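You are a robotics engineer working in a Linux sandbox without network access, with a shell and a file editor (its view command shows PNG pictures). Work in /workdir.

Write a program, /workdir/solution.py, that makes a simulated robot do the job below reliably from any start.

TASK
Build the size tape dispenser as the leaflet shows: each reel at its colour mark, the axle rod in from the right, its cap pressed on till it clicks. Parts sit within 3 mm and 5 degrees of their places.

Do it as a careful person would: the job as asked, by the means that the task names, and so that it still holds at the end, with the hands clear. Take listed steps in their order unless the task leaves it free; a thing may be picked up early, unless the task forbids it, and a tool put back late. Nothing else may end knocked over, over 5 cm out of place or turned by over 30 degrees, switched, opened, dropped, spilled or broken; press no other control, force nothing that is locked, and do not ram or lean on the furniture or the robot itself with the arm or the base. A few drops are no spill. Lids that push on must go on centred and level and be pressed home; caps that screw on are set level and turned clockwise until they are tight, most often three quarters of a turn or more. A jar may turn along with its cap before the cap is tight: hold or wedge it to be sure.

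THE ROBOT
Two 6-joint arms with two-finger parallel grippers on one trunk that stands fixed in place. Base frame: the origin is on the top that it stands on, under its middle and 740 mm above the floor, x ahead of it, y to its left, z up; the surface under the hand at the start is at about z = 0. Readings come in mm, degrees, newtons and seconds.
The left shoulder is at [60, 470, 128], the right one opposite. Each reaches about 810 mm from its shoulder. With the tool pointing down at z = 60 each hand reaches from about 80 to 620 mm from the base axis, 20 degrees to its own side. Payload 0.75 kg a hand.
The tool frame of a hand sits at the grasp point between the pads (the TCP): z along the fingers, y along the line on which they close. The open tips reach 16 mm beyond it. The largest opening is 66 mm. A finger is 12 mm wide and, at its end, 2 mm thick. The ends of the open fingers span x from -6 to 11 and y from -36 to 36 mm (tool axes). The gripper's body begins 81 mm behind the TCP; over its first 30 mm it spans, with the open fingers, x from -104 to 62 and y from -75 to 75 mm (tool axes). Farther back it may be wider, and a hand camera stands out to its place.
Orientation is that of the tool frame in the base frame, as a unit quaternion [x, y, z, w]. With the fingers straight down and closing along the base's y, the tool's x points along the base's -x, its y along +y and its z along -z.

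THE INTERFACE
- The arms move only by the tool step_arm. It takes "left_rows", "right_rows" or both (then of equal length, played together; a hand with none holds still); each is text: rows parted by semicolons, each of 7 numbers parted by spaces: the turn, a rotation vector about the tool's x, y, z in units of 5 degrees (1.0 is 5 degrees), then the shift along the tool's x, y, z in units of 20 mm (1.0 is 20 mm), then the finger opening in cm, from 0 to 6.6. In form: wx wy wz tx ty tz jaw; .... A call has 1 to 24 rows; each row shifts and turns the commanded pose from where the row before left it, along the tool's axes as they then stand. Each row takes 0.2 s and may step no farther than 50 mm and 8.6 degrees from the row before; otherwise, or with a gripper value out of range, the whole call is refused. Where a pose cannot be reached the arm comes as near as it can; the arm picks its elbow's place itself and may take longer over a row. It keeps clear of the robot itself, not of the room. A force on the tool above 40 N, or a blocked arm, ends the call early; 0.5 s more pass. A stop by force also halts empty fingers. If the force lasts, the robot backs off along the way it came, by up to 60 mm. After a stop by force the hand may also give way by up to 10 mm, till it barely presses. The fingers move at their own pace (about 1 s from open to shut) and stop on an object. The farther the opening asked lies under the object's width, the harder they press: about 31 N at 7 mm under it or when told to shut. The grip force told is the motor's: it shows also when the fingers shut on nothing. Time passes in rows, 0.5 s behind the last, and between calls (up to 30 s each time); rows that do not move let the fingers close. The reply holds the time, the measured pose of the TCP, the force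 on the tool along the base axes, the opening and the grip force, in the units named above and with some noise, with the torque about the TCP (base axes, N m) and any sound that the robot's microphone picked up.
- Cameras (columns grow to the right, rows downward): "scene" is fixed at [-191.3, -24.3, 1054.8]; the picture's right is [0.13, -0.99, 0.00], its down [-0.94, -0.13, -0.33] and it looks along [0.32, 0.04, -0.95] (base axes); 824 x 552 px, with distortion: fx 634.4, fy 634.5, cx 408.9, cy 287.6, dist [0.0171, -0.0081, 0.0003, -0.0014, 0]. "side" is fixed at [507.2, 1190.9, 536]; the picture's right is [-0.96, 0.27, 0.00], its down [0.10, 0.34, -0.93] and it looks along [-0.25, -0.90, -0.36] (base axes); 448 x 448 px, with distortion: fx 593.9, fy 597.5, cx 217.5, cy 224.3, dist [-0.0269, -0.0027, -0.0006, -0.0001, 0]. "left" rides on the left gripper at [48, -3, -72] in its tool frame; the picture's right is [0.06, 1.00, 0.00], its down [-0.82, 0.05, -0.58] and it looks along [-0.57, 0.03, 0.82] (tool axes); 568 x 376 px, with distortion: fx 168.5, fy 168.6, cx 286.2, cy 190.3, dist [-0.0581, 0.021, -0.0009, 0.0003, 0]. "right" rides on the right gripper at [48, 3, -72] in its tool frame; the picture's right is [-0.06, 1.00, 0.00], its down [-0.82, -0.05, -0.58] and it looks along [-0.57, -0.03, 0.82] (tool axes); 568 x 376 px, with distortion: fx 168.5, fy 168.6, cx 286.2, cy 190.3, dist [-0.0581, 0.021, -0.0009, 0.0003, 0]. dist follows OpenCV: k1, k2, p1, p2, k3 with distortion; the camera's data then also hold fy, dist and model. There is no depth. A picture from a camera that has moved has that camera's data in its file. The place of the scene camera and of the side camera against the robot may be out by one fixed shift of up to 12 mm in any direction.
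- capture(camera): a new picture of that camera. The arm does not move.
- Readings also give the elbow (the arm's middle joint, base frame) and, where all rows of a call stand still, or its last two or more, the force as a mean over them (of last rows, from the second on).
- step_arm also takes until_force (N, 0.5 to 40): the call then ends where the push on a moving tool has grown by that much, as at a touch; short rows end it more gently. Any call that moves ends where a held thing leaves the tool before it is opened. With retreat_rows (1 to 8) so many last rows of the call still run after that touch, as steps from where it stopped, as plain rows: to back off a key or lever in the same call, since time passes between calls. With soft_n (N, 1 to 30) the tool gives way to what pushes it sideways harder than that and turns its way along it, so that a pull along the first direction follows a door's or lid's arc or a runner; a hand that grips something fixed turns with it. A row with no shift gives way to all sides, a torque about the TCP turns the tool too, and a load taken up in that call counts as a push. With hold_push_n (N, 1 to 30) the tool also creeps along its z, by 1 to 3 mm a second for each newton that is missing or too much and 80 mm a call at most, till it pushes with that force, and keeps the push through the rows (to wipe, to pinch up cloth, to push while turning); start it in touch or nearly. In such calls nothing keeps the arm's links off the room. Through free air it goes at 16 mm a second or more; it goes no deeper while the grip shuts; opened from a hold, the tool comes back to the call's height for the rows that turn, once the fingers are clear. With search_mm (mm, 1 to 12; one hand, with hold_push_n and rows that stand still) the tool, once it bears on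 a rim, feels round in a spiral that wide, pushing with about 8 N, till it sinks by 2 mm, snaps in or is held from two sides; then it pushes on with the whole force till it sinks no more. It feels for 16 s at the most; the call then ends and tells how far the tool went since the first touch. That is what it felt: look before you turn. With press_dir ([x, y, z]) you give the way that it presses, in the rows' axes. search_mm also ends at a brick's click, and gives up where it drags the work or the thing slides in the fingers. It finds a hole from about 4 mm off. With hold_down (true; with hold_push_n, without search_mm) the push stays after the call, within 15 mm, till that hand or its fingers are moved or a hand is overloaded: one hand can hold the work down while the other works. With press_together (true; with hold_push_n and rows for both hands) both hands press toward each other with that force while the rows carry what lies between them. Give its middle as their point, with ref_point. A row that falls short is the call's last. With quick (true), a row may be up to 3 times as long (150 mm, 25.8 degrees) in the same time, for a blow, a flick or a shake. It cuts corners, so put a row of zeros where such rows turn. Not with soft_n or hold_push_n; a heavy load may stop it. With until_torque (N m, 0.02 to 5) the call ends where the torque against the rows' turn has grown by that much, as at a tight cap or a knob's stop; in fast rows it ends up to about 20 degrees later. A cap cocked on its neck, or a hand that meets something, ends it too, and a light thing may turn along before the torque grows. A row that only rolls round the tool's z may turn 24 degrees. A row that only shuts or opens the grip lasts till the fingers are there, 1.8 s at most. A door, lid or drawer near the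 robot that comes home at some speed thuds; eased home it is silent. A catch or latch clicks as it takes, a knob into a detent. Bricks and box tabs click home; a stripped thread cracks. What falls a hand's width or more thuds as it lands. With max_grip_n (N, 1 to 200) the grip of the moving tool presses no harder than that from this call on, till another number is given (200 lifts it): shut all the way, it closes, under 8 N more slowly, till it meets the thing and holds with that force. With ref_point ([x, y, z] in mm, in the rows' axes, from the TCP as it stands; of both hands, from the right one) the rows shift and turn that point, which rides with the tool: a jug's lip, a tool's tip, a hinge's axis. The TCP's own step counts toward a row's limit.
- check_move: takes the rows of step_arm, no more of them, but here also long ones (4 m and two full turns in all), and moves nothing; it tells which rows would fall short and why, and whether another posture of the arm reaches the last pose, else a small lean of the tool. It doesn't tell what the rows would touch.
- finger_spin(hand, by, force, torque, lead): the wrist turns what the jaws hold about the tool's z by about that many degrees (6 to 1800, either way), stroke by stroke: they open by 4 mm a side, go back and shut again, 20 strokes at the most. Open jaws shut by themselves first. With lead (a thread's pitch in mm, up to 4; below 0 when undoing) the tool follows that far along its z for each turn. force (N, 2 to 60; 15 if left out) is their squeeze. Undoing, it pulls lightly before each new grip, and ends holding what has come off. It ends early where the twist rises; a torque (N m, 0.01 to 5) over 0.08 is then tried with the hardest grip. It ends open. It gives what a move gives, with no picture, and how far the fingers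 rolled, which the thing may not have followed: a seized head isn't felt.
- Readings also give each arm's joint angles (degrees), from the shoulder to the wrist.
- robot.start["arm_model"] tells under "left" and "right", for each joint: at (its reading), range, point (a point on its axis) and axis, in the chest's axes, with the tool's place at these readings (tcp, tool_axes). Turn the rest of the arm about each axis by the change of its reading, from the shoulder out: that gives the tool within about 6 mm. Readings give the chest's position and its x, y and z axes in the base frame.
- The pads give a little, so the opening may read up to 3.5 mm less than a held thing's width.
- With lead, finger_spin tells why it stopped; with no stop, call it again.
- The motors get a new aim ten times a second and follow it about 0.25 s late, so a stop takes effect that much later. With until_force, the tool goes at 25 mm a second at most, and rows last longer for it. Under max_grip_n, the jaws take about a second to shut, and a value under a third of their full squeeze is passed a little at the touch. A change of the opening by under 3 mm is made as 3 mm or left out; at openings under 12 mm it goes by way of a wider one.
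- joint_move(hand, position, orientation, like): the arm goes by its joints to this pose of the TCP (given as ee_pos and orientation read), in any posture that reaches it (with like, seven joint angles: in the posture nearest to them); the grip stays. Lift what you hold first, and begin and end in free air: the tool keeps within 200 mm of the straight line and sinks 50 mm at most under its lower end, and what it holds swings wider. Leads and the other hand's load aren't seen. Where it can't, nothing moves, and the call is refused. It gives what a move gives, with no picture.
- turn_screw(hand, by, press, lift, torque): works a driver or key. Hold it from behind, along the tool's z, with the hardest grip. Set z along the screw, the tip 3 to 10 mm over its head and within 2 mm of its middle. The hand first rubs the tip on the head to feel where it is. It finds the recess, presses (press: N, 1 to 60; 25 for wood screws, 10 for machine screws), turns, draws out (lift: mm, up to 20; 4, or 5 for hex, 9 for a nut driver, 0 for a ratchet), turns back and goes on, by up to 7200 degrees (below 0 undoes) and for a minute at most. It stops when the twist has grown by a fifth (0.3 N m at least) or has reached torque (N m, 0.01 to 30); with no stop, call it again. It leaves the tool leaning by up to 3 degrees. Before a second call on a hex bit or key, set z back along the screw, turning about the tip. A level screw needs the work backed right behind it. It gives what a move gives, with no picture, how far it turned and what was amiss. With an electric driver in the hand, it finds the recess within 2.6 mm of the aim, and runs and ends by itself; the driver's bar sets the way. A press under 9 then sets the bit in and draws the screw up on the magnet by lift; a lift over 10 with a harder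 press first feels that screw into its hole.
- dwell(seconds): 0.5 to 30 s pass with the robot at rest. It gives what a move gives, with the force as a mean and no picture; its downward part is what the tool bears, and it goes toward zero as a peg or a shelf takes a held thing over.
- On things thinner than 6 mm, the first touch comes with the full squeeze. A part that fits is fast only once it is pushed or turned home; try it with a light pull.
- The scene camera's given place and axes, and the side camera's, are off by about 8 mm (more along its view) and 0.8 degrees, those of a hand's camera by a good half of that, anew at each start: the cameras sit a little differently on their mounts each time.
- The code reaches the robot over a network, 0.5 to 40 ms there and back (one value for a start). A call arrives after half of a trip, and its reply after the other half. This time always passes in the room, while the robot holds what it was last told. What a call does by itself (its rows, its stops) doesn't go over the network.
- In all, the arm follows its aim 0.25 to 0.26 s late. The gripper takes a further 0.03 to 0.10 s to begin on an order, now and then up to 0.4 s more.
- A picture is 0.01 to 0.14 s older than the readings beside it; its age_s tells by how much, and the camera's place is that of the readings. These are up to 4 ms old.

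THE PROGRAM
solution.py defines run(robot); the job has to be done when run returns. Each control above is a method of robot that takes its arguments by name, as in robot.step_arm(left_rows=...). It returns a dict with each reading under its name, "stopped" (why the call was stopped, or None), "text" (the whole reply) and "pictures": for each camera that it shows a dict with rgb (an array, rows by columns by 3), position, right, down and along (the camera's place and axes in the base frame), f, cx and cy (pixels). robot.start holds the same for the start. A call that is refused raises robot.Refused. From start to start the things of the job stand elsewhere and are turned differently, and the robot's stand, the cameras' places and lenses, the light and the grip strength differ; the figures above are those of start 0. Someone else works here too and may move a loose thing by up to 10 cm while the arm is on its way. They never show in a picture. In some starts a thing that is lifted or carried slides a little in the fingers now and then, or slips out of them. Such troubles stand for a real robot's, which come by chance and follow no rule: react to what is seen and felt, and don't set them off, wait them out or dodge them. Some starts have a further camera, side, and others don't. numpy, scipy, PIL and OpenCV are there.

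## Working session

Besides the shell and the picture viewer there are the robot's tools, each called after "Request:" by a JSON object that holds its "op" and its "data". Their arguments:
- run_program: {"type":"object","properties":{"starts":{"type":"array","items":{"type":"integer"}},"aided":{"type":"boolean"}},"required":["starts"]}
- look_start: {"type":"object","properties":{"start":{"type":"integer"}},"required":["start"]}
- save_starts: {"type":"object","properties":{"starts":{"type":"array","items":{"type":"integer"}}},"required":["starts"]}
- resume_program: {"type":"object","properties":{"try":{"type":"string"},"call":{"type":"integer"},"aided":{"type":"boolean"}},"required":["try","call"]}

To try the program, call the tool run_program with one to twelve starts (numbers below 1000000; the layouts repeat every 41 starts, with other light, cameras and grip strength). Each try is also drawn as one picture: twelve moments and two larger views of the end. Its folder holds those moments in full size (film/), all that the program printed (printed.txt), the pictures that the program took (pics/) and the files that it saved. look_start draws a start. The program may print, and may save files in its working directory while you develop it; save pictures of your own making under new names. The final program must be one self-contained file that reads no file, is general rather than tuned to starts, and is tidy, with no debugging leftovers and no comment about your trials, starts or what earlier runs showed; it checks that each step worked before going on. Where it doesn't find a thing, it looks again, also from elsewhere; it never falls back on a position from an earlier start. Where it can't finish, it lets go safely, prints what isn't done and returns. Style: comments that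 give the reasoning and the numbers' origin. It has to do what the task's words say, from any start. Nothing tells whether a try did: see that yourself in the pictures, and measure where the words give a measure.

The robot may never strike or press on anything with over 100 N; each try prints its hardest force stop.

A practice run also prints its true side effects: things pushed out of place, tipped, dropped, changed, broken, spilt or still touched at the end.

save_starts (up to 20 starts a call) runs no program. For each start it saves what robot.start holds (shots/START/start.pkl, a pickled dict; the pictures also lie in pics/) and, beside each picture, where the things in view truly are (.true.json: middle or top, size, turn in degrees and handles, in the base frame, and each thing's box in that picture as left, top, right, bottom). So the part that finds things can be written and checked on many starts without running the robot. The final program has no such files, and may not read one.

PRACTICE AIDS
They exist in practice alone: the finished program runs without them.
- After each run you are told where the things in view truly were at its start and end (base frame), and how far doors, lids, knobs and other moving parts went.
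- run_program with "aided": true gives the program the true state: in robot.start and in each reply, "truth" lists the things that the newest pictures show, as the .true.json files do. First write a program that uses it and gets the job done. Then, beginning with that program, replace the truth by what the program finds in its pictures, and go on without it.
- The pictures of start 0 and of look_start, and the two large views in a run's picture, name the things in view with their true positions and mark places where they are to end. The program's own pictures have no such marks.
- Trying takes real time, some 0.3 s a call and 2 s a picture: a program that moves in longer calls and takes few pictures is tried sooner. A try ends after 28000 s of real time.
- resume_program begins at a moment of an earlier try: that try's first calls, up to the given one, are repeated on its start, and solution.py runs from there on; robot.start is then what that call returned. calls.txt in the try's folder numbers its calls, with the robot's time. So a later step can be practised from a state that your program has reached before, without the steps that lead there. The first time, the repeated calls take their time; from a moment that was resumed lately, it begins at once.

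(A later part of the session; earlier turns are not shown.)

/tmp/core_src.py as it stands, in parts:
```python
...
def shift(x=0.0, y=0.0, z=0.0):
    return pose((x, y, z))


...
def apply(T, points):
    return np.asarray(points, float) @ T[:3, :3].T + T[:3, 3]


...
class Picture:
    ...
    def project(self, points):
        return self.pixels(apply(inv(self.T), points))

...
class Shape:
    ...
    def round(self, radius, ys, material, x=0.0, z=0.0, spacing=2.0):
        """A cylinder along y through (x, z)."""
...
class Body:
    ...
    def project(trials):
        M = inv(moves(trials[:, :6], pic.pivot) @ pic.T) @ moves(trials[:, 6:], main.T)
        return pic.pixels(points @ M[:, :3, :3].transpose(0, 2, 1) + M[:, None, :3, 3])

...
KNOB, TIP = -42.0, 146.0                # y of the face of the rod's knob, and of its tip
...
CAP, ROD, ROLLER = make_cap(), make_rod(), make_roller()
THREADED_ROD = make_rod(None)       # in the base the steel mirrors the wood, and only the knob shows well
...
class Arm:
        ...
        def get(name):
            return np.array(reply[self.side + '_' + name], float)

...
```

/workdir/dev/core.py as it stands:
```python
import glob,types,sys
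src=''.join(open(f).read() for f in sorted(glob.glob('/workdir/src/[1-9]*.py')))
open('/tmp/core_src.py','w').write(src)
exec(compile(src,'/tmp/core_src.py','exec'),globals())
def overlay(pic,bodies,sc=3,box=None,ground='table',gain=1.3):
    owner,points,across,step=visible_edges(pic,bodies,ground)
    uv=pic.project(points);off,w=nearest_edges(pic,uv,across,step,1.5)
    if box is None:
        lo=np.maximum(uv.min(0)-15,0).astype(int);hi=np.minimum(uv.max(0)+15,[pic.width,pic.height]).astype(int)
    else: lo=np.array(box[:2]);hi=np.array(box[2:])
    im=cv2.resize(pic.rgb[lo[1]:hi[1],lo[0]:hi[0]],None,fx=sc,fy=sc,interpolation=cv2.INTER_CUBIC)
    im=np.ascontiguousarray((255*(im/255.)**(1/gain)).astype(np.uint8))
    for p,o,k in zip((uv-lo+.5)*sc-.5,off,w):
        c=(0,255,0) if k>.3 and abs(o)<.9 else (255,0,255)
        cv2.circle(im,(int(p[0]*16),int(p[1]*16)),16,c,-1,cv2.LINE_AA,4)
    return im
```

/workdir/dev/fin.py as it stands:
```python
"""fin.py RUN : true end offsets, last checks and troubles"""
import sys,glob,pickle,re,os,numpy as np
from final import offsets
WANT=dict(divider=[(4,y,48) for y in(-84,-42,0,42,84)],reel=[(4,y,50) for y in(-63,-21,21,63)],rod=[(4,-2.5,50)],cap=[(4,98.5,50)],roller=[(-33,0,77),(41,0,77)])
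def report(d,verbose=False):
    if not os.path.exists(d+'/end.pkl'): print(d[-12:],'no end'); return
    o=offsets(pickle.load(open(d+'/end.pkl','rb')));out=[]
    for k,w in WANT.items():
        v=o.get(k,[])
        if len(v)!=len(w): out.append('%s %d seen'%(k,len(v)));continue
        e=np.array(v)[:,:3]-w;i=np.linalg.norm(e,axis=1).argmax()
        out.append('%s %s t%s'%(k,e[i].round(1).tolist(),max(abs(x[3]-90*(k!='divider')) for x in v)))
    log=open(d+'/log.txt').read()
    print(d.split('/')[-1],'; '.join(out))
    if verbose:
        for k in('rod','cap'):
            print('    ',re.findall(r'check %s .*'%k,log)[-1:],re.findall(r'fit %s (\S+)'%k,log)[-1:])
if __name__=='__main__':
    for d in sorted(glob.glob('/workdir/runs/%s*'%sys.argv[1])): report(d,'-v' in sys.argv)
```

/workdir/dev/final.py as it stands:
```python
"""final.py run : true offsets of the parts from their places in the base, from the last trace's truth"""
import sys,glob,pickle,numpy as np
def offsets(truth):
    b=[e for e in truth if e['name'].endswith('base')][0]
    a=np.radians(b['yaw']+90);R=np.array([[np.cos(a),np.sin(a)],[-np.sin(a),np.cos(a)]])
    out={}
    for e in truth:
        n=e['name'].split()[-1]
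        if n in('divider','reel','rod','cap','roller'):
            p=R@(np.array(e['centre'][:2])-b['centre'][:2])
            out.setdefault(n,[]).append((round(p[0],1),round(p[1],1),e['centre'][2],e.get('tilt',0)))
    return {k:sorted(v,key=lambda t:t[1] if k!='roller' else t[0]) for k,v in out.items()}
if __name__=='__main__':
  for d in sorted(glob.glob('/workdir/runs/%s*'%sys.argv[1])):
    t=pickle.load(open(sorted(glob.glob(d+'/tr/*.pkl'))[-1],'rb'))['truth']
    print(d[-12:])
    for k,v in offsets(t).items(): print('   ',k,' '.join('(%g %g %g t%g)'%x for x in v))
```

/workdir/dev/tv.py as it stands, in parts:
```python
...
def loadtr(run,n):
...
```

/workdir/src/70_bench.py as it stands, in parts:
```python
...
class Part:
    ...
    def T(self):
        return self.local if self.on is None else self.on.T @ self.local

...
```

```bash
cd /workdir; (cd dev; python fin.py 032); grep -E "^\[(5[7-9]|6[0-9]|7[0-2]) " runs/032_start51/log.txt | grep -v "hint\|#.*reel\|#.*cap" | cut -c1-170 | head -50; echo; awk -F'[][ ]' '$2>=560 && $2<=790' runs/032_start59/log.txt | grep -v "hint\|  #" | cut -c1-200 | head -90
```

```text
032_start44 divider [1.0, 0.0, 0.0] t0; reel [2.0, 0.0, 0.0] t0; rod [1.0, 0.5, -1.0] t0; cap [-1.0, 1.5, -1.0] t0; roller [0.0, -1.0, 0.0] t0
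032_start48 divider [-1.6, -0.7, 0.0] t0; reel [-1.3, -2.2, 0.0] t0; rod [0.3, -1.5, -1.0] t0; cap [-1.9, -1.8, -1.0] t0; roller [-0.2, -2.2, 0.0] t0
032_start49 divider [1.0, 0.0, 0.0] t0; reel [0.0, 2.0, -1.0] t0; rod [1.0, 0.5, -1.0] t0; cap [1.0, 0.5, -1.0] t0; roller [0.0, 2.0, 0.0] t0
032_start51 divider [37.4, 253.3, -5.0] t0; reel [117.6, -282.2, -30.0] t90; rod [124.6, -435.0, -24.0] t0; cap [220.4, -403.1, -32.0] t90; roller [84.3, -399.6, -51.0] t0
032_start56 divider [0.6, 0.9, 0.0] t1; reel [2.1, 0.9, 0.0] t0; rod [1.0, 0.4, -1.0] t0; cap [0.7, 1.4, -1.0] t0; roller [1.0, -1.4, 0.0] t0
032_start57 divider [0.1, 0.5, 0.0] t0; reel [-0.7, 1.1, -1.0] t0; rod [0.1, 0.8, -1.0] t0; cap [-0.9, 1.0, -1.0] t0; roller [0.0, 0.9, 0.0] t0
032_start58 divider [1.6, 0.8, 0.0] t1; reel [1.9, 1.8, -1.0] t0; rod [0.9, -0.7, -1.0] t0; cap [0.4, -0.6, -1.0] t0; roller [0.1, 1.6, 0.0] t0
032_start59 divider [0.4, -2.0, 0.0] t3; reel [0.3, 4.9, 0.0] t0; rod [-144.7, -79.7, -42.0] t3; cap [-309.5, 254.6, -40.0] t90; roller [217.3, -242.7, -51.0] t0
[57 112s] calibrated right 15 0.75 [-4.74  0.46 -0.22 -3.78 -0.71 -4.59  1.15 -0.27  1.19] [ 39.97   0.45 -66.51] [316.58   9.42] -11.33
[57 112s] marks ['red', 'yellow', 'green', 'blue']
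[58 112s]   #22 base BAS619/35
[58 112s]   #23 base BAS592/94
[58 112s]   #24 base BAS589/95
[58 112s]   #25 base BAS616/52
[58 112s]   #26 base BAS621/30
[58 112s]   #27 base BAS608/38
[58 112s] spot base 1.39 (array([266.,  35.,   0.]), -5, np.False_)
[59 112s]   #28 holder HOL232/86 DIV143/87 DIV134/79 DIV121/87 DIV117/83 DIV113/90
[59 112s]   #29 holder HOL258/46 DIV144/6 DIV143/85 DIV134/80 DIV121/88 DIV123/79
[59 112s]   #30 holder HOL458/8 DIV101/0 DIV67/1 DIV50/24 DIV61/16 DIV78/12
[59 112s]   #31 holder HOL482/10 DIV67/2 DIV63/23 DIV68/11 DIV98/11 DIV97/17
[59 112s]   #32 holder HOL487/9 DIV59/1 DIV74/16 DIV65/23 DIV97/4 DIV99/3
[59 112s] spot holder 1.22 (array([373., 257.,   0.]), -2, np.False_)
[59 112s]   #33 board BOA454/92 ROD173/93 ROL173/83 ROL168/78
[59 112s]   #34 board BOA448/51 ROD177/0 ROL164/79 ROL171/64
[59 112s]   #35 board BOA441/52 ROD175/12 ROL158/3 ROL170/84
[59 112s]   #36 board BOA454/92 ROD173/93 ROL172/84 ROL166/78
[59 112s]   #37 board BOA455/92 ROD174/93 ROL173/83 ROL169/78
[59 112s] spot board 1.26 (array([ 405., -322.,    0.]), 0, np.False_)
[59 112s] spot red reel 1.59 (array([ 419., -303.,   20.]), 0, np.True_)
[59 112s] spot yellow reel 1.62 (array([ 206., -229.,   11.]), 0, np.True_)
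[59 112s] spot green reel 1.57 (array([ 419., -220.,   20.]), 0, np.True_)
[59 112s] spot blue reel 1.59 (array([ 333., -247.,   20.]), 0, np.True_)
[59 112s] spot cap 1.44 (array([ 515., -314.,   18.]), 0, np.True_)
[63 140s]   #46 holder+divider HOL107/6 DIV139/6 DIV75/2 DIV139/0 DIV127/0 DIV81/8
[63 140s]   #47 holder+divider HOL73/5 DIV134/20 DIV138/24 DIV157/20 DIV100/7 DIV58/0
[63 140s] TROUBLE the holder is not where it was
[68 151s]   #48 holder HOL232/85 DIV143/87 DIV135/78 DIV123/88 DIV116/82 DIV113/91
[68 151s]   #49 holder HOL410/12 DIV101/17 DIV103/9 DIV108/15 DIV113/10 DIV126/6
[68 151s]   #50 holder HOL341/10 DIV108/10 DIV117/5 DIV119/25 DIV116/18 DIV131/14
[68 151s]   #51 holder HOL259/45 DIV144/5 DIV138/85 DIV135/80 DIV117/87 DIV123/78
[68 151s]   #52 holder HOL294/12 DIV119/17 DIV127/6 DIV136/14 DIV132/15 DIV114/7
[68 151s] spot holder 1.21 (array([373., 258.,   0.]), -2, np.False_)
[72 166s]   #53 holder+divider HOL83/3 DIV145/8 DIV59/11 DIV139/1 DIV127/0 DIV79/2
[72 166s]   #54 holder+divider HOL74/22 DIV122/20 DIV133/23 DIV145/20 DIV92/8 DIV51/3
[72 166s] TROUBLE the holder is not where it was

[560 811s] pushed 14 0 8.71 [   2.37 -179.29   -1.13   -0.16    0.     -0.29] base [-0.02  0.3  -0.43  0.02  0.   -0.02] [ -4.  -11.9   0.2]
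[563 815s] pushed 30 0 10.55 [  -0.49 -177.45   -1.6    -0.43    0.01   -1.64] base [ 0.64 12.61  0.1   0.15 -0.03  0.83] [ -4.5 -11.7   0. ]
[566 821s] fit rod 0.73 [ 0.09 -0.46 -1.52  0.67  0.    0.12]
[572 826s] pushed 14 0 9.56 [   1.02 -178.44   -6.64   -0.43    0.     -0.1 ] base [ 0.27 -0.03  0.11 -0.03  0.06  0.01] [-5.  -9.4  0.4]
[575 830s] pushed 30 0 11.96 [  -1.65 -176.04   -5.15   -1.41    0.02   -1.8 ] base [ 1.22 13.17 -0.15  0.51 -0.13  1.04] [ -4.7 -11.3  -2.1]
[578 837s] fit rod 0.72 [-0.01 -0.14 -2.24  0.51 -0.    0.39]
[587 844s] pushed 14 0 15.23 [   1.12 -172.77    0.82    0.27   -0.     -0.  ] base [-0.02 -0.08  0.02 -0.18  0.06  0.02] [-3.6 -6.9  0.3]
[590 848s] pushed 30 0 25.28 [   2.62 -162.72   -1.19   -0.61    0.     -0.19] base [ 0.15  0.56 -0.1   0.04  0.01  0.1 ] [ -6.1 -11.7  -0.1]
[593 853s] pushed 56 0 46.08 [  -5.02 -141.92    2.18   -0.59    0.01   -1.95] base [ 2.37 10.27 -0.19  0.37 -0.14  1.59] [-4.3 -7.8  1. ]
[597 861s] pushed 56 0 56.46 [   3.8  -131.54   -1.16    0.16   -0.     -0.61] base [ 0.05 -0.12  0.21 -0.26  0.02  0.03] [-3.2 -8.3  0.4]
[600 865s] pushed 76 0 76.31 [   3.87 -111.69    0.43   -0.12    0.     -0.44] base [-0.06 -0.15  0.   -0.03 -0.    0.  ] [ -3.9 -10.3  -0.7]
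[603 870s] pushed 98 0 96.91 [  4.76 -91.09  -0.5   -0.26   0.    -0.56] base [-0.05  0.06  0.03  0.02  0.   -0.01] [ -4.8 -10.9   1.1]
[606 874s] pushed 120.04 0 116.92 [  6.67 -71.08  -1.4   -0.43   0.    -0.79] base [-0.02  0.02  0.03 -0.    0.02 -0.03] [ -4.8 -12.7   0.9]
[624 895s] pushed 124 126.86 [-3.7 -6.3  0.9]
[627 901s] pushed 140 140.17 [-4.4 -7.   2.1]
[630 905s] pushed 160 160.09 [-4.8 -6.7  0.4]
[633 909s] pushed 180.00 178.21 [ -3.6 -10.4   3.4]
[636 913s] pushed 189.00 185.83 [-4.  -9.9  6.8]
[643 927s] fit rod 0.14 [-0.05 -1.61 -0.01  0.01  0.   -0.01]
[643 927s] check rod False [ 0.   -2.17 -0.    0.   -0.    0.  ]
[643 927s] TROUBLE the rod does not sit right
[650 944s] fit divider 0.88 [-0.61  1.53 -2.19 -2.01 -0.81  0.01]
[650 944s] check divider True [-0.61  1.53 -2.19 -2.01 -0.81  0.01]
[650 944s] checkpoint divider
[653 949s] fit divider 0.93 [ 0.03 -0.08  0.98 -0.4   0.47  0.05]
[653 949s] check divider True [ 0.03 -0.08  0.98 -0.4   0.47  0.05]
[653 949s] checkpoint divider
[656 954s] fit divider 0.91 [-0.3   0.04 -0.14 -0.88 -0.41 -0.26]
[656 954s] check divider True [-0.3   0.04 -0.14 -0.88 -0.41 -0.26]
[656 954s] checkpoint divider
[659 960s] fit divider 0.92 [ 0.3   0.22 -0.58 -0.58  0.04 -0.2 ]
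[659 960s] check divider True [ 0.3   0.22 -0.58 -0.58  0.04 -0.2 ]
[659 960s] checkpoint divider
[662 965s] fit divider 0.82 [ 0.4   0.22 -0.62 -0.44  0.03 -0.19]
[662 965s] check divider True [ 0.4   0.22 -0.62 -0.44  0.03 -0.19]
[662 965s] checkpoint divider
[665 970s] fit red reel 0.83 [-0.56 -2.95  0.94 -0.06  0.    0.14]
[665 970s] check red reel True [-0.56 -2.54  0.94 -0.06 -0.    0.14]
[669 979s] fit red reel 0.80 [-0.29 -0.22  0.18  0.08  0.   -0.05]
[674 989s] took red reel 54.00
[680 994s] fit red reel 0.87 [-0.6  -0.1   0.5  -0.47 -0.    0.08]
[680 994s] centre red reel True [-0.6  -0.92  0.5  -0.47 -0.    0.08]
[684 1004s] fit red reel 0.83 [-0.38 -0.28  0.44 -0.07 -0.   -0.09]
[684 1004s] check red reel True [-0.98 -1.2   0.95 -0.54  0.   -0.01]
[684 1004s] checkpoint red
[687 1009s] fit yellow reel 0.88 [-0.68 -3.8   0.89  0.13 -0.   -0.42]
[687 1009s] check yellow reel True [-0.68 -4.07  0.89  0.13 -0.   -0.42]
[691 1018s] fit yellow reel 0.87 [-0.39  0.26 -0.28  0.87 -0.   -0.53]
[697 1028s] took yellow reel 54.00
[703 1033s] fit yellow reel 0.90 [-0.34  0.    0.38 -0.8  -0.   -0.74]
[703 1033s] centre yellow reel True [-0.34 -0.48  0.38 -0.8   0.01 -0.74]
[707 1044s] fit yellow reel 0.92 [-0.58 -0.06  0.28  0.09 -0.   -0.3 ]
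[707 1044s] check yellow reel True [-0.92 -0.52  0.67 -0.71  0.01 -1.04]
[707 1044s] checkpoint yellow
[710 1049s] fit green reel 0.95 [-0.21 -4.12  1.14  0.2   0.    0.17]
[710 1049s] check green reel True [-0.21 -5.06  1.14  0.2   0.    0.17]
[714 1059s] fit green reel 0.82 [-0.22 -0.69 -0.08  0.57  0.   -0.13]
[720 1068s] took green reel 54.30
[726 1073s] fit green reel 0.96 [ 0.5   0.65  0.2  -0.65 -0.   -0.17]
[726 1073s] centre green reel True [ 0.5   0.77  0.2  -0.65  0.   -0.17]
[730 1082s] fit green reel 0.95 [-0.2  -0.66  0.45  0.23  0.   -0.01]
[730 1082s] check green reel True [ 0.3   0.13  0.66 -0.42  0.   -0.17]
[730 1082s] checkpoint green
[733 1087s] fit blue reel 0.99 [ 0.43  3.9   0.66 -0.18 -0.    0.16]
[733 1087s] check blue reel True [ 0.43  3.13  0.66 -0.18 -0.    0.16]
[738 1102s] fit blue reel 0.85 [-0.    0.68  0.27  0.05 -0.    0.03]
[744 1112s] took blue reel 54.80
[750 1117s] fit blue reel 0.90 [ 0.41 -0.44  0.33  0.44 -0.   -0.01]
[750 1117s] centre blue reel True [ 0.41  0.04  0.33  0.44 -0.   -0.01]
[755 1127s] fit blue reel 0.96 [-0.15  0.19 -0.32  0.04  0.    0.29]
[755 1127s] check blue reel True [0.26 0.23 0.01 0.48 0.   0.28]
[755 1127s] checkpoint blue
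[758 1132s] fit rod 0.12 [ 0.02 -3.77 -0.01  0.01  0.    0.  ]
[758 1132s] check rod False [ 0.   -2.17  0.    0.   -0.   -0.  ]
[770 1152s] pushed 124 125.63 [-4.1 -6.4 -0.2]
[773 1156s] pushed 140 139.36 [-3.8 -7.6  0.7]
[776 1160s] pushed 160 160.56 [-4.7 -7.1  0.2]
[779 1164s] pushed 180.00 179.47 [-3.7 -7.9  1.2]
[782 1168s] pushed 189.00 188.00 [-4.  -8.2 -0.3]
[789 1182s] fit rod 0.29 [-0.02 -0.33 -0.   -0.   -0.   -0.  ]
[789 1182s] check rod False [ 0.  0. -0. -0.  0. -0.]
[789 1182s] TROUBLE the rod does not sit right
```

```bash
cd /workdir; awk -F'[][ ]' '$2<=57' runs/032_start51/log.txt | cut -c1-170 | head -40; cat src/60_setup.py; grep -E "^\[(643|758|789) " runs/032_start59/log.txt | grep "#"
```

```text
[7 12s]   #1 base BAS661/89
[7 12s]   hint base 0.67 0.88 [341.  19.  -2.] -8 False
[7 12s]   #2 base BAS662/88
[7 12s]   hint base 0.42 0.88 [341.  19.  -1.] -8 False
[7 12s]   #3 base BAS672/88
[7 12s]   hint base 0.42 0.88 [341.  19.  -3.] -8 False
[7 12s]   #4 base BAS650/50
[7 12s]   hint base 0.39 0.49 [347.  61.  -3.] -8 False
[7 12s]   #5 base BAS668/89
[7 12s]   hint base 0.38 0.88 [341.  19.  -3.] -8 False
[7 12s] spot base 1.55 (array([341.,  19.,   0.]), -8, np.False_)
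[10 25s]   #6 calib BAS849/89
[13 30s]   #7 calib BAS740/88
[16 34s]   #8 calib BAS832/84
[19 41s]   #9 calib BAS672/89
[22 45s]   #10 calib BAS687/86
[25 49s]   #11 calib BAS557/92
[28 53s]   #12 calib BAS761/86
[31 60s]   #13 calib BAS858/20
[32 65s] calibrated left 7 0.74 [-0.    0.18  0.09  1.99 -0.38 -0.78 -0.   -0.    0.6 ] [ 39.92  -2.04 -63.79] [340.89  22.87] -8.40
[35 70s]   #14 calib BAS388/91
[38 76s]   #15 calib BAS696/89
[41 81s]   #16 calib BAS876/89
[44 87s]   #17 calib BAS641/88
[47 91s]   #18 calib BAS649/85
[50 95s]   #19 calib BAS526/88
[53 99s]   #20 calib BAS841/84
[56 106s]   #21 calib BAS798/87
[57 112s] calibrated right 15 0.75 [-4.74  0.46 -0.22 -3.78 -0.71 -4.59  1.15 -0.27  1.19] [ 39.97   0.45 -66.51] [316.58   9.42] -11.33
[57 112s] marks ['red', 'yellow', 'green', 'blue']


# ---------------------------------------------------------------------------
# Calibration: both hands look at the base from several sides.
# ---------------------------------------------------------------------------

# For the left hand: turn about the upright, pitch, sideways lean, distance and opening.
CALIBRATION_VIEWS = ((0, 0, -10, 210, OPEN), (0, 15, -25, 150, 40), (30, -20, 0, 160, OPEN),
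                     (-45, 0, 0, 140, 52), (-90, -30, 0, 150, OPEN), (-120, 10, 0, 150, 40),
                     (-80, 20, 0, 140, OPEN), (0, -15, -20, 140, OPEN))


def solve_errors(arms, views, base):
    """The arms' errors and the base's pose that explain the views best, and the worst miss in mm."""
    usual = np.tile([1.5, 0.6, 0.6, 3.0, 1.2, 2.0, 3.0, 3.0, 3.0], 2)

    def misses(x):
        return [pose_step(inv(level_pose(*x[18:]) @ camera @ inv(arm.mount))
                          @ arm.pose_at(q, x[9 * arms.index(arm):][:9])) for arm, q, camera, _ in views]

    def residuals(x):
        return np.concatenate([trust @ miss for (_, _, _, trust), miss in zip(views, misses(x))] + [x[:18] / usual])

    x = np.r_[arms[0].errors, arms[1].errors, base[0, 3], base[1, 3], yaw_of(base)]
    x = least_squares(residuals, x, loss='soft_l1', f_scale=2.0).x
    arms[0].errors, arms[1].errors = x[:9], x[9:18]
    return level_pose(*x[18:]), norm(np.array(misses(x))[:, :3], axis=1).max()


def calibrate(arms, base):
    """Finds the cameras' mounts and the arms' errors. Gives the base's pose and its marks' colours."""
    views, marks, failures = [], [], 0
    for arm in arms:
        pictures = []
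        for yaw, pitch, lean, distance, jaw in CALIBRATION_VIEWS:
            facing = turn('x', lean * arm.sign) @ turn('z', yaw * arm.sign) @ turn('y', pitch) @ DOWN
            T = arm.view_of(apply(base, (0, 20 * arm.sign, 20)), facing, distance)
            arm.jaw = jaw
            # 112 mm clears the dividers in their holder even while the arm is still uncertain.
            arm.swing(arm.raised(T, 112 if abs(T[1, 3] - base[1, 3]) > 75 else 85), 112)
            pic = arm.picture()
            pictures.append(pic)
            if len(pictures) in (1, 3, len(CALIBRATION_VIEWS)):
                for old in pictures:
                    old.blind[:] = False
                arm.mount = find_mount(pictures, step_pose(MOUNTS[arm.side]))
                arm.place(pic)
            known = sum(view[0] is arm for view in views)
            doubt = np.array([6, 6, 6, 3, 3, 3.0]) / (1 + min(known, 2))
            body = Body(BASE, base)
            if known == 0:
                for _, seen in spot(pic, BASE, base, 21, 130, range(-20, 21, 4), 3.0, 1):
                    pic.move(base @ inv(seen))
            pic.sigma = doubt
            search(pic, [body])
            fit([pic], [body], (4, 3, 2, 1.5))
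            trace('calib', pic, [body])
            if body.seen > 150 and body.match > 0.55:
                noise = pic.covariance + np.diag([0.3, 0.3, 0.3, 0.12, 0.12, 0.12]) ** 2
                views.append((arm, pic.q, inv(base) @ pic.T, np.linalg.cholesky(inv(noise)).T))
                marks.append(pic)
                pic.move(inv(base))
                base, worst = solve_errors(arms, views, base)
                failures += 2 * (worst > 4)
            else:
                failures += 1
            if failures > 2:
                raise Trouble('the views of the base do not agree, as if it had been moved')
        arm.swing(arm.rest, 150)
        note('calibrated', arm.side, len(views), worst, arm.errors, arm.mount[:3, 3], base[:2, 3], yaw_of(base))
    return base, read_marks(marks)
[643 927s]   #157 base+rod BAS78/66 DIV155/45 DIV116/85 DIV114/89 DIV66/100 DIV31/96 red5/80 yel64/96 gre101/96 blu92/11 THR64/14
[643 927s]   #158 rod THR39/41
[758 1132s]   #180 base+rod BAS105/56 DIV150/80 DIV113/91 DIV101/93 DIV60/100 DIV30/100 red1/100 yel47/89 gre122/99 blu143/95 THR58/12
[758 1132s]   #181 rod THR38/39
[789 1182s]   #189 base+rod BAS104/62 DIV140/83 DIV109/93 DIV105/92 DIV60/100 DIV31/100 red1/100 yel57/91 gre126/99 blu137/95 THR65/29
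[789 1182s]   #190 rod THR40/32
```

```bash
cd /workdir/dev; cat > /tmp/z.py <<'E'
import sys; sys.path.insert(0,'/workdir/dev')
from tv import *
ims=[]
for n in (157,189):
    pics,bodies,d=loadtr('032_start59',n)
    rod=[b for b in bodies if b.shape is THREADED_ROD][0]
    u,v=pics[0].project(apply(rod.T,(0,KNOB-9,0))).astype(int)
    box=(max(u-80,0),max(v-60,0),u+80,v+60)
    im=overlay(pics[0],bodies,5,box); f=600/im.shape[0]; ims.append(cv2.resize(im,None,fx=f,fy=f))
    print([ (e['name'],e['centre']) for e in d['truth'] if 'rod' in e['name'] or 'base' in e['name']])
cv2.imwrite('/workdir/v/a.png',np.hstack(ims)[:,:,::-1])
E
python /tmp/z.py; cd ..; awk -F'[][ ]' '$2>=1056' runs/032_start59/log.txt | grep -E "TROUBLE|squeeze|\] cap |spot (base|rod)|DROP|reply|pushed" | cut -c1-190 | head -70
```

```text
[('tape dispenser base', [287.0, 109.0, 14.0]), ('axle rod', [297.0, 27.0, 95.0])]
[('tape dispenser base', [287.0, 109.0, 14.0]), ('axle rod', [201.0, -44.0, 8.0])]
[1056 1651s] TROUBLE the rod does not sit right
[1145 1797s] cap [-0.97 23.71  1.02 -0.61 -0.    0.09] hold [ 2.33 -0.04 12.2 ]
[1154 1806s] cap [ 1.07  7.48 -0.26  0.61  0.    0.01] hold [ 2.39 -0.01 11.83]
[1155 1809s] squeeze 4 [ 4.6 -1.4 -1.3] [0.5 0.1 0.6] [ 1.07 -0.01 -0.26  0.    0.    0.  ]
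[1156 1811s] squeeze 7 [-6.5  9.3  2. ] [ 2.6  1.8 -3.5] [-2.23 -2.79  1.18 -1.63  4.07  1.45]
[1157 1812s] squeeze 10 [-5.3 11.6  6.8] [ 0.2  0.6 -5.5] [ -1.57 -11.59   2.33  -2.82   1.37  -2.13]
[1158 1813s] squeeze 13 [-6.1 16.   9.3] [ 4.4  7.5 -2.3] [  0.12 -19.72   3.47  -1.59   4.66   1.61]
[1159 1815s] squeeze 16 [-8.3 30.2 14.8] [ 0.3 -6.1 -6.2] [ -0.63 -33.63   3.39  -5.57   4.73   1.17]
[1168 1825s] cap [-6.25 49.16 -1.19  1.4   0.01  0.68] hold [ 2.15  0.02 11.65]
[1174 1832s] cap [ 0.31  6.38 -1.36  0.87 -0.   -0.26] hold [ 2.18  0.08 11.3 ]
[1175 1836s] squeeze 4 [ 7.1 -2.7 -3. ] [ 0.7 -0.1 -2.1] [ 0.32 -0.   -1.36  0.    0.    0.  ]
[1176 1837s] squeeze 7 [-3.9  9.4  4.5] [ 4.7  8.2 -2.9] [-3.25 -4.27  0.1  -3.22  5.65  2.63]
[1185 1845s] cap [-3.2  23.95 -1.67 -1.02  0.   -0.03] hold [ 2.18  0.02 11.69]
[1192 1853s] cap [1.8  6.24 1.46 0.57 0.   0.26] hold [ 2.2   0.08 11.31]
[1193 1857s] squeeze 4 [1.2 0.1 4.2] [ 2.3  3.  -3. ] [ 1.8  -0.06  1.47  0.    0.    0.  ]
[1194 1858s] squeeze 7 [-4.7 11.1  3.5] [ 5.2  6.8 -1.4] [-1.02 -3.18  2.05 -1.13  4.26  1.6 ]
[1195 1859s] squeeze 10 [-3.3 10.8  5.1] [ 0.2 -0.8  0.1] [  0.06 -10.93   1.71  -2.38   3.76   3.38]
[1196 1861s] squeeze 13 [-4.1 18.1 10.4] [ 1.4 -1.8  1.8] [ -0.3  -23.08   3.31  -4.13   4.8    3.59]
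[1205 1871s] cap [-2.79 43.57  0.15 -0.52 -0.    0.6 ] hold [ 2.1   0.08 11.78]
[1209 1876s] cap [0.84 6.56 2.19 0.67 0.   0.38] hold [ 2.16  0.11 11.4 ]
[1210 1880s] squeeze 4 [ 2.  -0.6  3.2] [ 0.2 -0.8 -3.4] [ 0.83 -0.04  1.44  0.    0.    0.  ]
[1211 1882s] squeeze 7 [-5.8 11.8  6.2] [ 4.2  7.2 -2.2] [-2.79 -3.66  1.92 -2.4   3.86  1.32]
[1212 1883s] squeeze 10 [-4.4 11.9  3.8] [ 2.1  5.3 -0.1] [ -2.24 -12.62   2.46  -3.08   4.41   2.84]
[1221 1891s] cap [-3.47 34.08 -0.21 -0.73 -0.01  0.89] hold [ 2.09  0.05 11.8 ]
[1227 1898s] cap [-0.22  6.59  0.93  0.41  0.    0.09] hold [ 2.15  0.07 11.44]
[1228 1902s] squeeze 4 [0.5 1.  3.7] [ 1.1  2.3 -2.4] [-0.23  0.02  1.68  0.    0.    0.  ]
[1229 1903s] squeeze 7 [-5.2 13.2  7.4] [ 4.7  6.4 -3.5] [-2.74 -4.83  4.55 -1.9   4.68  2.75]
[1238 1912s] cap [-3.63 23.97  1.2  -0.8  -0.    0.14] hold [ 2.13 -0.   11.68]
[1246 1920s] cap [ 0.8   5.71  0.54  0.84 -0.   -0.16] hold [ 2.15  0.06 11.38]
[1247 1924s] squeeze 4 [ 1.2 -0.6  2.1] [ 3.4  2.6 -1.8] [ 0.05 -0.    0.54  0.    0.    0.  ]
[1248 1926s] squeeze 7 [-5.2 12.1  3.4] [ 3.8  6.3 -4.3] [-4.98 -4.62  1.16 -1.27  5.42  2.84]
[1257 1934s] cap [-5.89 27.06 -0.41 -1.47 -0.01  0.87] hold [ 2.07  0.04 11.78]
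[1264 1942s] cap [-1.12  5.02  1.79 -0.24  0.   -0.07] hold [ 2.07  0.04 11.95]
[1265 1946s] squeeze 4 [-0.9  2.5  1.2] [ 1.2  1.  -1.7] [-0.38  0.03  1.79  0.    0.    0.  ]
[1266 1947s] squeeze 7 [-4.4 13.2  5.5] [ 4.1  6.1 -2.7] [-1.92 -4.91  3.19 -0.4   4.68  2.19]
[1267 1948s] squeeze 10 [-3.  13.4  3.1] [-0.3  2.9  2.5] [  0.2  -11.83   0.81  -3.09   3.31   2.91]
[1268 1950s] squeeze 13 [-4.5 20.2  5.5] [ 0.  -3.2  1.7] [ -1.92 -21.43   1.15  -3.06   4.97   4.29]
[1277 1960s] cap [-2.91 42.65  0.44  5.57  0.04  0.73] hold [ 1.56  0.07 12.21]
[1288 1970s] cap [-0.91  5.91 -0.27 -0.25  0.   -0.2 ] hold [ 1.48  0.06 12.53]
[1289 1974s] squeeze 4 [-2.   2.4 -3.6] [-0.8 -0.7 -2. ] [-0.9   0.1  -0.27  0.    0.    0.  ]
[1290 1975s] squeeze 7 [-6.2 13.1  3.8] [ 4.1  6.4 -1.8] [-4.82 -3.85  0.53 -1.42  2.75  1.36]
[1291 1976s] squeeze 10 [-5.4 13.1  3.6] [ 4.4  6.5 -1.3] [ -4.92 -11.26   2.56  -2.11   3.92   2.56]
[1292 1978s] squeeze 13 [-3.4 18.8  5.9] [-0.8 -2.8  0. ] [ -2.86 -22.54   2.89  -2.02   4.73   3.66]
[1301 1988s] cap [-8.78 42.26  0.58  7.87  0.1   1.46] hold [ 0.91  0.08 12.55]
[1309 1996s] cap [1.89 6.82 3.21 0.53 0.   0.13] hold [ 0.92  0.09 12.3 ]
[1310 2001s] squeeze 4 [ 2.6 -0.1  4.6] [-1.1 -0.7 -2.1] [ 1.86 -0.26  1.71  0.    0.    0.  ]
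[1311 2002s] squeeze 7 [-6.2 11.1  3.5] [ 4.5  4.6 -3.6] [-3.81 -3.39  0.65 -1.2   3.77  2.36]
[1312 2004s] squeeze 10 [-3.2 13.6  3.6] [1.2 3.  2.3] [ -4.26 -11.18   1.78  -1.15   3.61   3.46]
[1313 2005s] squeeze 13 [-2.3 16.3  7.2] [-1.1 -0.6  1. ] [ -2.12 -21.62   3.13  -0.92   5.26   5.04]
[1324 2017s] cap [-6.55 42.76 -0.36  5.76  0.13  2.54] hold [ 0.39  0.09 12.63]
[1330 2024s]    reply step_arm {'stopped': 'stopped in row 1 (left hand): the force on the tool passed its limit at 51 N (the readings are from after the stop); the commanded pose is now the
[1330 2024s] TROUBLE the left arm was stopped: stopped in row 1 (left hand): the force on the tool passed its limit at 51 N (the readings are from after the stop); the commanded pose is now 
[1376 2092s] cap [-2.59 24.16 -1.7  -0.08 -0.    0.14] hold [ 2.78  0.02 10.83]
[1380 2097s] cap [ 1.37  6.37 -0.05  1.3  -0.   -0.26] hold [ 2.9   0.02 10.14]
[1381 2101s] squeeze 4 [ 6.5 -4.6 -2.5] [-1.4 -3.6 -3. ] [ 1.34 -0.24 -0.05  0.    0.    0.  ]
[1382 2102s] squeeze 7 [-5.8 11.9  1.1] [2.9 5.3 0. ] [-6.63 -2.89 -1.61  0.18  3.76  2.17]
[1391 2110s] cap [-4.78 23.42 -2.68 -0.68 -0.    0.75] hold [ 2.83  0.03 10.75]
[1396 2116s] cap [0.01 7.03 0.24 0.78 0.   0.09] hold [ 2.93  0.   10.19]
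[1397 2119s] squeeze 4 [0.7 1.6 3.4] [ 1.4  1.6 -1.7] [ 0.01 -0.    0.24  0.    0.    0.  ]
[1398 2121s] squeeze 7 [-4.  14.5  3.7] [ 3.8  6.7 -3. ] [-5.54 -6.22  2.93 -1.27  3.79  1.45]
[1407 2129s] cap [-4.69 21.96 -1.08 -0.42 -0.    0.8 ] hold [ 2.86  0.01 10.7 ]
[1414 2136s] cap [0.92 5.22 1.96 0.74 0.   0.22] hold [ 2.88  0.05 10.33]
[1415 2139s] squeeze 4 [ 0.6 -0.7  4.1] [-0.1 -2.7 -4.8] [ 0.89 -0.19  1.96  0.    0.    0.  ]
[1416 2141s] squeeze 7 [-4.9 14.3  1.6] [ 3.5  4.5 -1. ] [-7.13 -5.94  1.42  0.11  2.3   1.3 ]
[1424 2149s] cap [-6.02 22.19  0.02 -0.69 -0.01  1.  ] hold [ 2.87  0.05 10.65]
[1429 2154s] cap [-0.34  5.94  2.87  0.71 -0.   -0.  ] hold [ 2.89  0.04 10.34]
[1430 2158s] squeeze 4 [-1.5  4.4  2.5] [ 0.6  0.3 -2.4] [-0.34  0.08  2.12  0.    0.    0.  ]
[1431 2159s] squeeze 7 [-6.7 17.   6.2] [ 4.8  6.3 -1.5] [-4.81 -6.49  3.28 -0.32  2.59  1.58]
[1432 2160s] squeeze 10 [-3.3 16.1  6.8] [ 0.  -0.4  0.2] [ -3.37 -14.51   3.06  -1.53   3.44   2.83]
[1433 2162s] squeeze 13 [-4.5 21.9  8.1] [-2.6 -4.  -0.6] [ -3.22 -24.93   3.23  -1.52   3.53   3.06]
```

View /workdir/v/a.png

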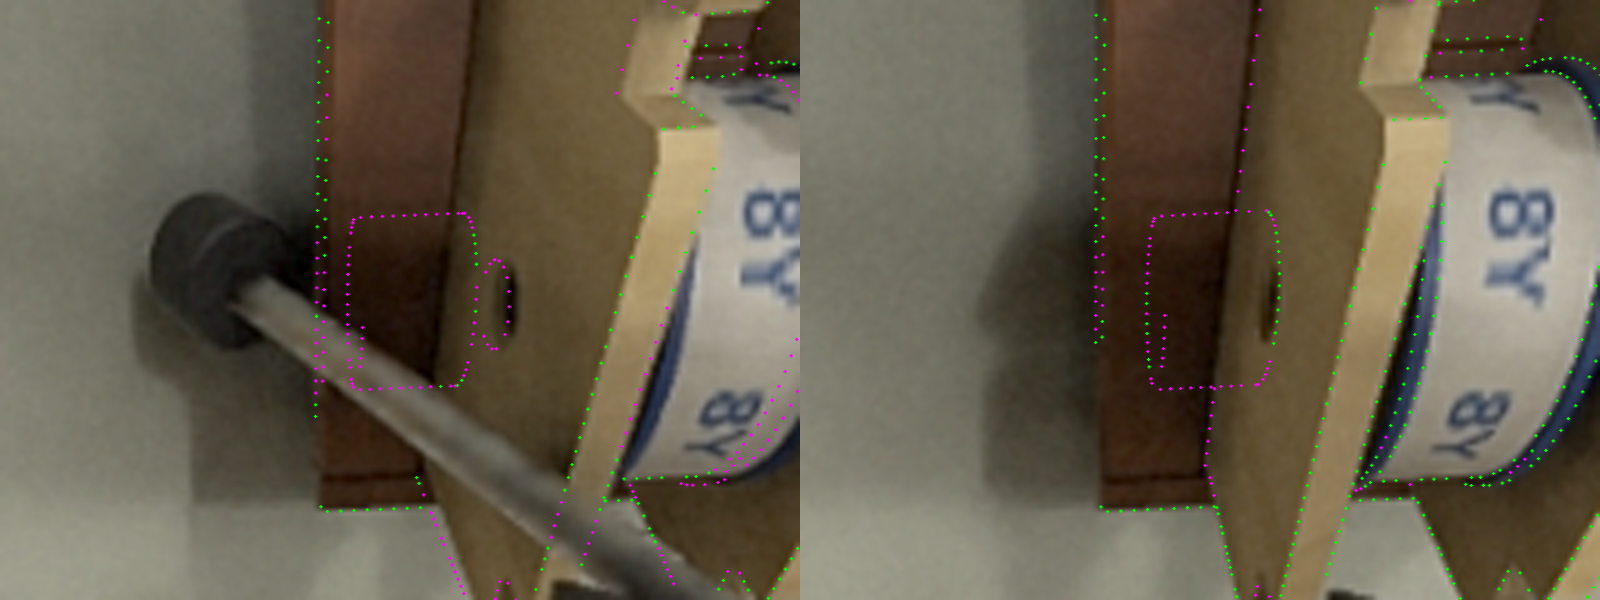

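```bash
cd /workdir/dev; awk -F'[][ ]' '$2>=520 && $2<=640' ../runs/032_start59/log.txt | cut -c1-170 | grep -v pushed; cat > /tmp/z.py <<'E'
import sys; sys.path.insert(0,'/workdir/dev')
from tv import *
for n in range(132,158):
    pics,bodies,d=loadtr('032_start59',n)
    print(n,d['tag'],[ (e['name'].split()[-1],e['centre'],e.get('yaw'),e.get('tilt')) for e in d['truth'] if 'rod' in e['name'] or 'base' in e['name']], [ (b.T@shift(0,43,0))[:3,3].round(1) for b in bodies if b.shape in (ROD,THREADED_ROD)])
E
python /tmp/z.py
```

```text
[521 754s]   #126 base+blue reel BAS115/56 DIV180/74 DIV88/85 DIV146/94 DIV131/90 DIV120/91 red22/100 yel12/83 gre78/65 blu131/97
[521 754s] fit blue reel 0.98 [ 0.22 -0.41  0.02  0.03 -0.   -0.06]
[521 754s] centre blue reel True [ 0.22 -1.38  0.02  0.03 -0.   -0.06]
[525 763s] took blue reel 54.00
[531 767s]   #127 base+blue reel BAS103/54 DIV176/72 DIV94/91 DIV149/91 DIV131/92 DIV117/92 red21/100 yel13/100 gre75/61 blu126/92
[531 767s] fit blue reel 0.93 [ 0.4  -0.46  0.03  0.01 -0.    0.29]
[531 767s] centre blue reel True [ 0.4  -0.97  0.03  0.01  0.    0.29]
[535 777s]   #128 base+blue reel BAS162/50 DIV144/80 DIV143/79 DIV112/80 DIV118/95 DIV77/100 red100/98 yel127/93 gre155/93 blu155/94
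[535 777s] fit blue reel 0.95 [-0.39  0.2  -0.04  0.42  0.    0.01]
[535 777s] check blue reel True [ 0.01 -0.77 -0.01  0.43  0.    0.31]
[535 777s] checkpoint blue
[539 785s]   #129 board+rod BOA178/86 ROD172/66 ROL102/85 ROL106/69
[539 785s] fit rod 0.66 [ 0.13  0.91  0.02 -0.04 -0.   -0.03]
[544 790s] took rod 5.10
[553 805s]   #130 base BAS215/75 DIV51/88 DIV180/82 red146/92
[555 807s]   #131 rod ROD132/52
[555 807s]   #132 rod ROD130/76
[555 807s] wider rod [ 0.02 -2.05 -4.14 -7.14 -0.   -0.43]
[555 807s] fit rod 0.77 [ 0.09 -2.54 -4.62 -6.48 -0.01 -0.29]
[560 811s]   #133 base BAS218/76 DIV51/92 DIV179/83 red143/91
[563 815s]   #134 base BAS224/13 DIV51/3 DIV179/6 red173/13
[563 815s]   #135 base BAS150/64 DIV3/33 DIV127/90 DIV171/86 red173/93
[566 821s]   #136 rod ROD142/73
[566 821s] fit rod 0.73 [ 0.09 -0.46 -1.52  0.67  0.    0.12]
[572 826s]   #137 base BAS142/61 DIV1/100 DIV124/91 DIV176/85 red172/94
[575 830s]   #138 base BAS141/24 DIV2/0 DIV110/5 DIV173/5 red185/14
[575 830s]   #139 base BAS192/69 DIV18/100 DIV170/95 DIV158/84 red183/91 yel53/81
[578 837s]   #140 rod ROD154/72
[578 837s] fit rod 0.72 [-0.01 -0.14 -2.24  0.51 -0.    0.39]
[587 844s]   #141 base BAS190/71 DIV18/100 DIV169/94 DIV159/84 red188/90 yel53/81
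[590 848s]   #142 base BAS192/70 DIV18/100 DIV171/94 DIV158/87 red189/91 yel55/80
[593 853s]   #143 base BAS192/16 DIV16/0 DIV174/7 DIV159/11 red149/13 yel45/35
[593 853s]   #144 base BAS195/67 DIV34/88 DIV169/94 DIV124/90 red195/77 yel100/84
[597 861s]   #145 base BAS195/69 DIV34/85 DIV171/94 DIV123/91 red198/79 yel100/83
[600 865s]   #146 base BAS193/69 DIV34/85 DIV170/93 DIV123/95 red197/79 yel100/83
[603 870s]   #147 base BAS194/70 DIV34/85 DIV169/94 DIV120/94 red199/79 yel99/82
[606 874s]   #148 base BAS194/70 DIV36/83 DIV171/94 DIV119/94 red201/81 yel100/83
[617 888s]   #149 base BAS213/76 DIV54/88 DIV170/84 red172/93
[619 891s]   #150 base BAS86/72
[624 895s]   #151 base BAS213/76 DIV54/90 DIV181/75 red113/5
[624 895s]   #152 base BAS214/76 DIV55/89 DIV179/84 red171/92
[627 901s]   #153 base BAS220/75 DIV54/83 DIV176/86 red172/94
[630 905s]   #154 base BAS217/76 DIV53/83 DIV180/85 red169/92
[633 909s]   #155 base BAS213/75 DIV53/88 DIV175/84 red171/95
[636 913s]   #156 base BAS208/75 DIV53/86 DIV172/84 red171/94
132 rod [('base', [280.0, 73.0, 14.0], -95.0, 0), ('rod', [269.0, -137.0, 50.0], -5.0, 90)] [array([ 265.6, -140.6,   40.5])]
133 base [('base', [280.0, 73.0, 14.0], -95.0, 0), ('rod', [273.0, -108.0, 59.0], -6.0, 82)] []
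134 base [('base', [282.0, 86.0, 14.0], -94.0, 0), ('rod', [274.0, -93.0, 59.0], -7.0, 81)] []
135 base [('base', [282.0, 86.0, 14.0], -94.0, 0), ('rod', [274.0, -93.0, 59.0], -7.0, 81)] []
136 rod [('base', [282.0, 86.0, 14.0], -94.0, 0), ('rod', [273.0, -119.0, 60.0], -6.0, 80)] [array([ 269.4, -121. ,   46.9])]
137 base [('base', [282.0, 86.0, 14.0], -94.0, 0), ('rod', [276.0, -94.0, 56.0], -6.0, 80)] []
138 base [('base', [284.0, 99.0, 14.0], -93.0, 0), ('rod', [279.0, -79.0, 57.0], -7.0, 78)] []
139 base [('base', [284.0, 99.0, 14.0], -93.0, 0), ('rod', [279.0, -79.0, 57.0], -7.0, 78)] []
140 rod [('base', [284.0, 99.0, 14.0], -93.0, 0), ('rod', [279.0, -106.0, 54.0], -6.0, 77)] [array([ 274.8, -108.1,   37.7])]
141 base [('base', [284.0, 99.0, 14.0], -93.0, 0), ('rod', [282.0, -76.0, 67.0], -6.0, 77)] []
142 base [('base', [284.0, 99.0, 14.0], -93.0, 0), ('rod', [284.0, -66.0, 65.0], -7.0, 75)] []
143 base [('base', [287.0, 109.0, 14.0], -91.0, 0), ('rod', [285.0, -36.0, 70.0], -9.0, 72)] []
144 base [('base', [287.0, 109.0, 14.0], -91.0, 0), ('rod', [285.0, -36.0, 70.0], -9.0, 72)] []
145 base [('base', [287.0, 109.0, 14.0], -91.0, 0), ('rod', [293.0, -26.0, 69.0], -9.0, 70)] []
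146 base [('base', [287.0, 109.0, 14.0], -91.0, 0), ('rod', [294.0, -8.0, 74.0], -10.0, 66)] [array([289.6,  -6.9,  49.3])]
147 base [('base', [287.0, 109.0, 14.0], -91.0, 0), ('rod', [295.0, 10.0, 78.0], -12.0, 60)] [array([290.7,  13.7,  48.5])]
148 base [('base', [287.0, 109.0, 14.0], -91.0, 0), ('rod', [297.0, 25.0, 85.0], -14.0, 49)] [array([293. ,  33.7,  47.6])]
149 base [('base', [287.0, 109.0, 14.0], -91.0, 0), ('rod', [298.0, 18.0, 82.0], -15.0, 43)] [array([285.7,  34.1,  49.9])]
150 base [('base', [287.0, 109.0, 14.0], -91.0, 0), ('rod', [298.0, 18.0, 82.0], -15.0, 43)] [array([285.5,  36.3,  51.2])]
151 base [('base', [287.0, 109.0, 14.0], -91.0, 0), ('rod', [298.0, 18.0, 82.0], -15.0, 43)] [array([285.8,  34.1,  50.1])]
152 base [('base', [287.0, 109.0, 14.0], -91.0, 0), ('rod', [298.0, 18.0, 82.0], -15.0, 43)] [array([285.6,  33.8,  49.8])]
153 base [('base', [287.0, 109.0, 14.0], -91.0, 0), ('rod', [298.0, 18.0, 82.0], -15.0, 43)] [array([286. ,  43.9,  49.8])]
154 base [('base', [287.0, 109.0, 14.0], -91.0, 0), ('rod', [298.0, 18.0, 82.0], -15.0, 43)] [array([286. ,  57.2,  49.9])]
155 base [('base', [287.0, 109.0, 14.0], -91.0, 0), ('rod', [298.0, 28.0, 88.0], -9.0, 38)] [array([286.4,  77.1,  49.9])]
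156 base [('base', [287.0, 109.0, 14.0], -91.0, 0), ('rod', [301.0, 32.0, 92.0], -6.0, 33)] [array([286.7,  95.3,  49.9])]
157 base+rod [('base', [287.0, 109.0, 14.0], -91.0, 0), ('rod', [297.0, 27.0, 95.0], -8.0, 30)] [array([286.8, 101.9,  49.2])]
```

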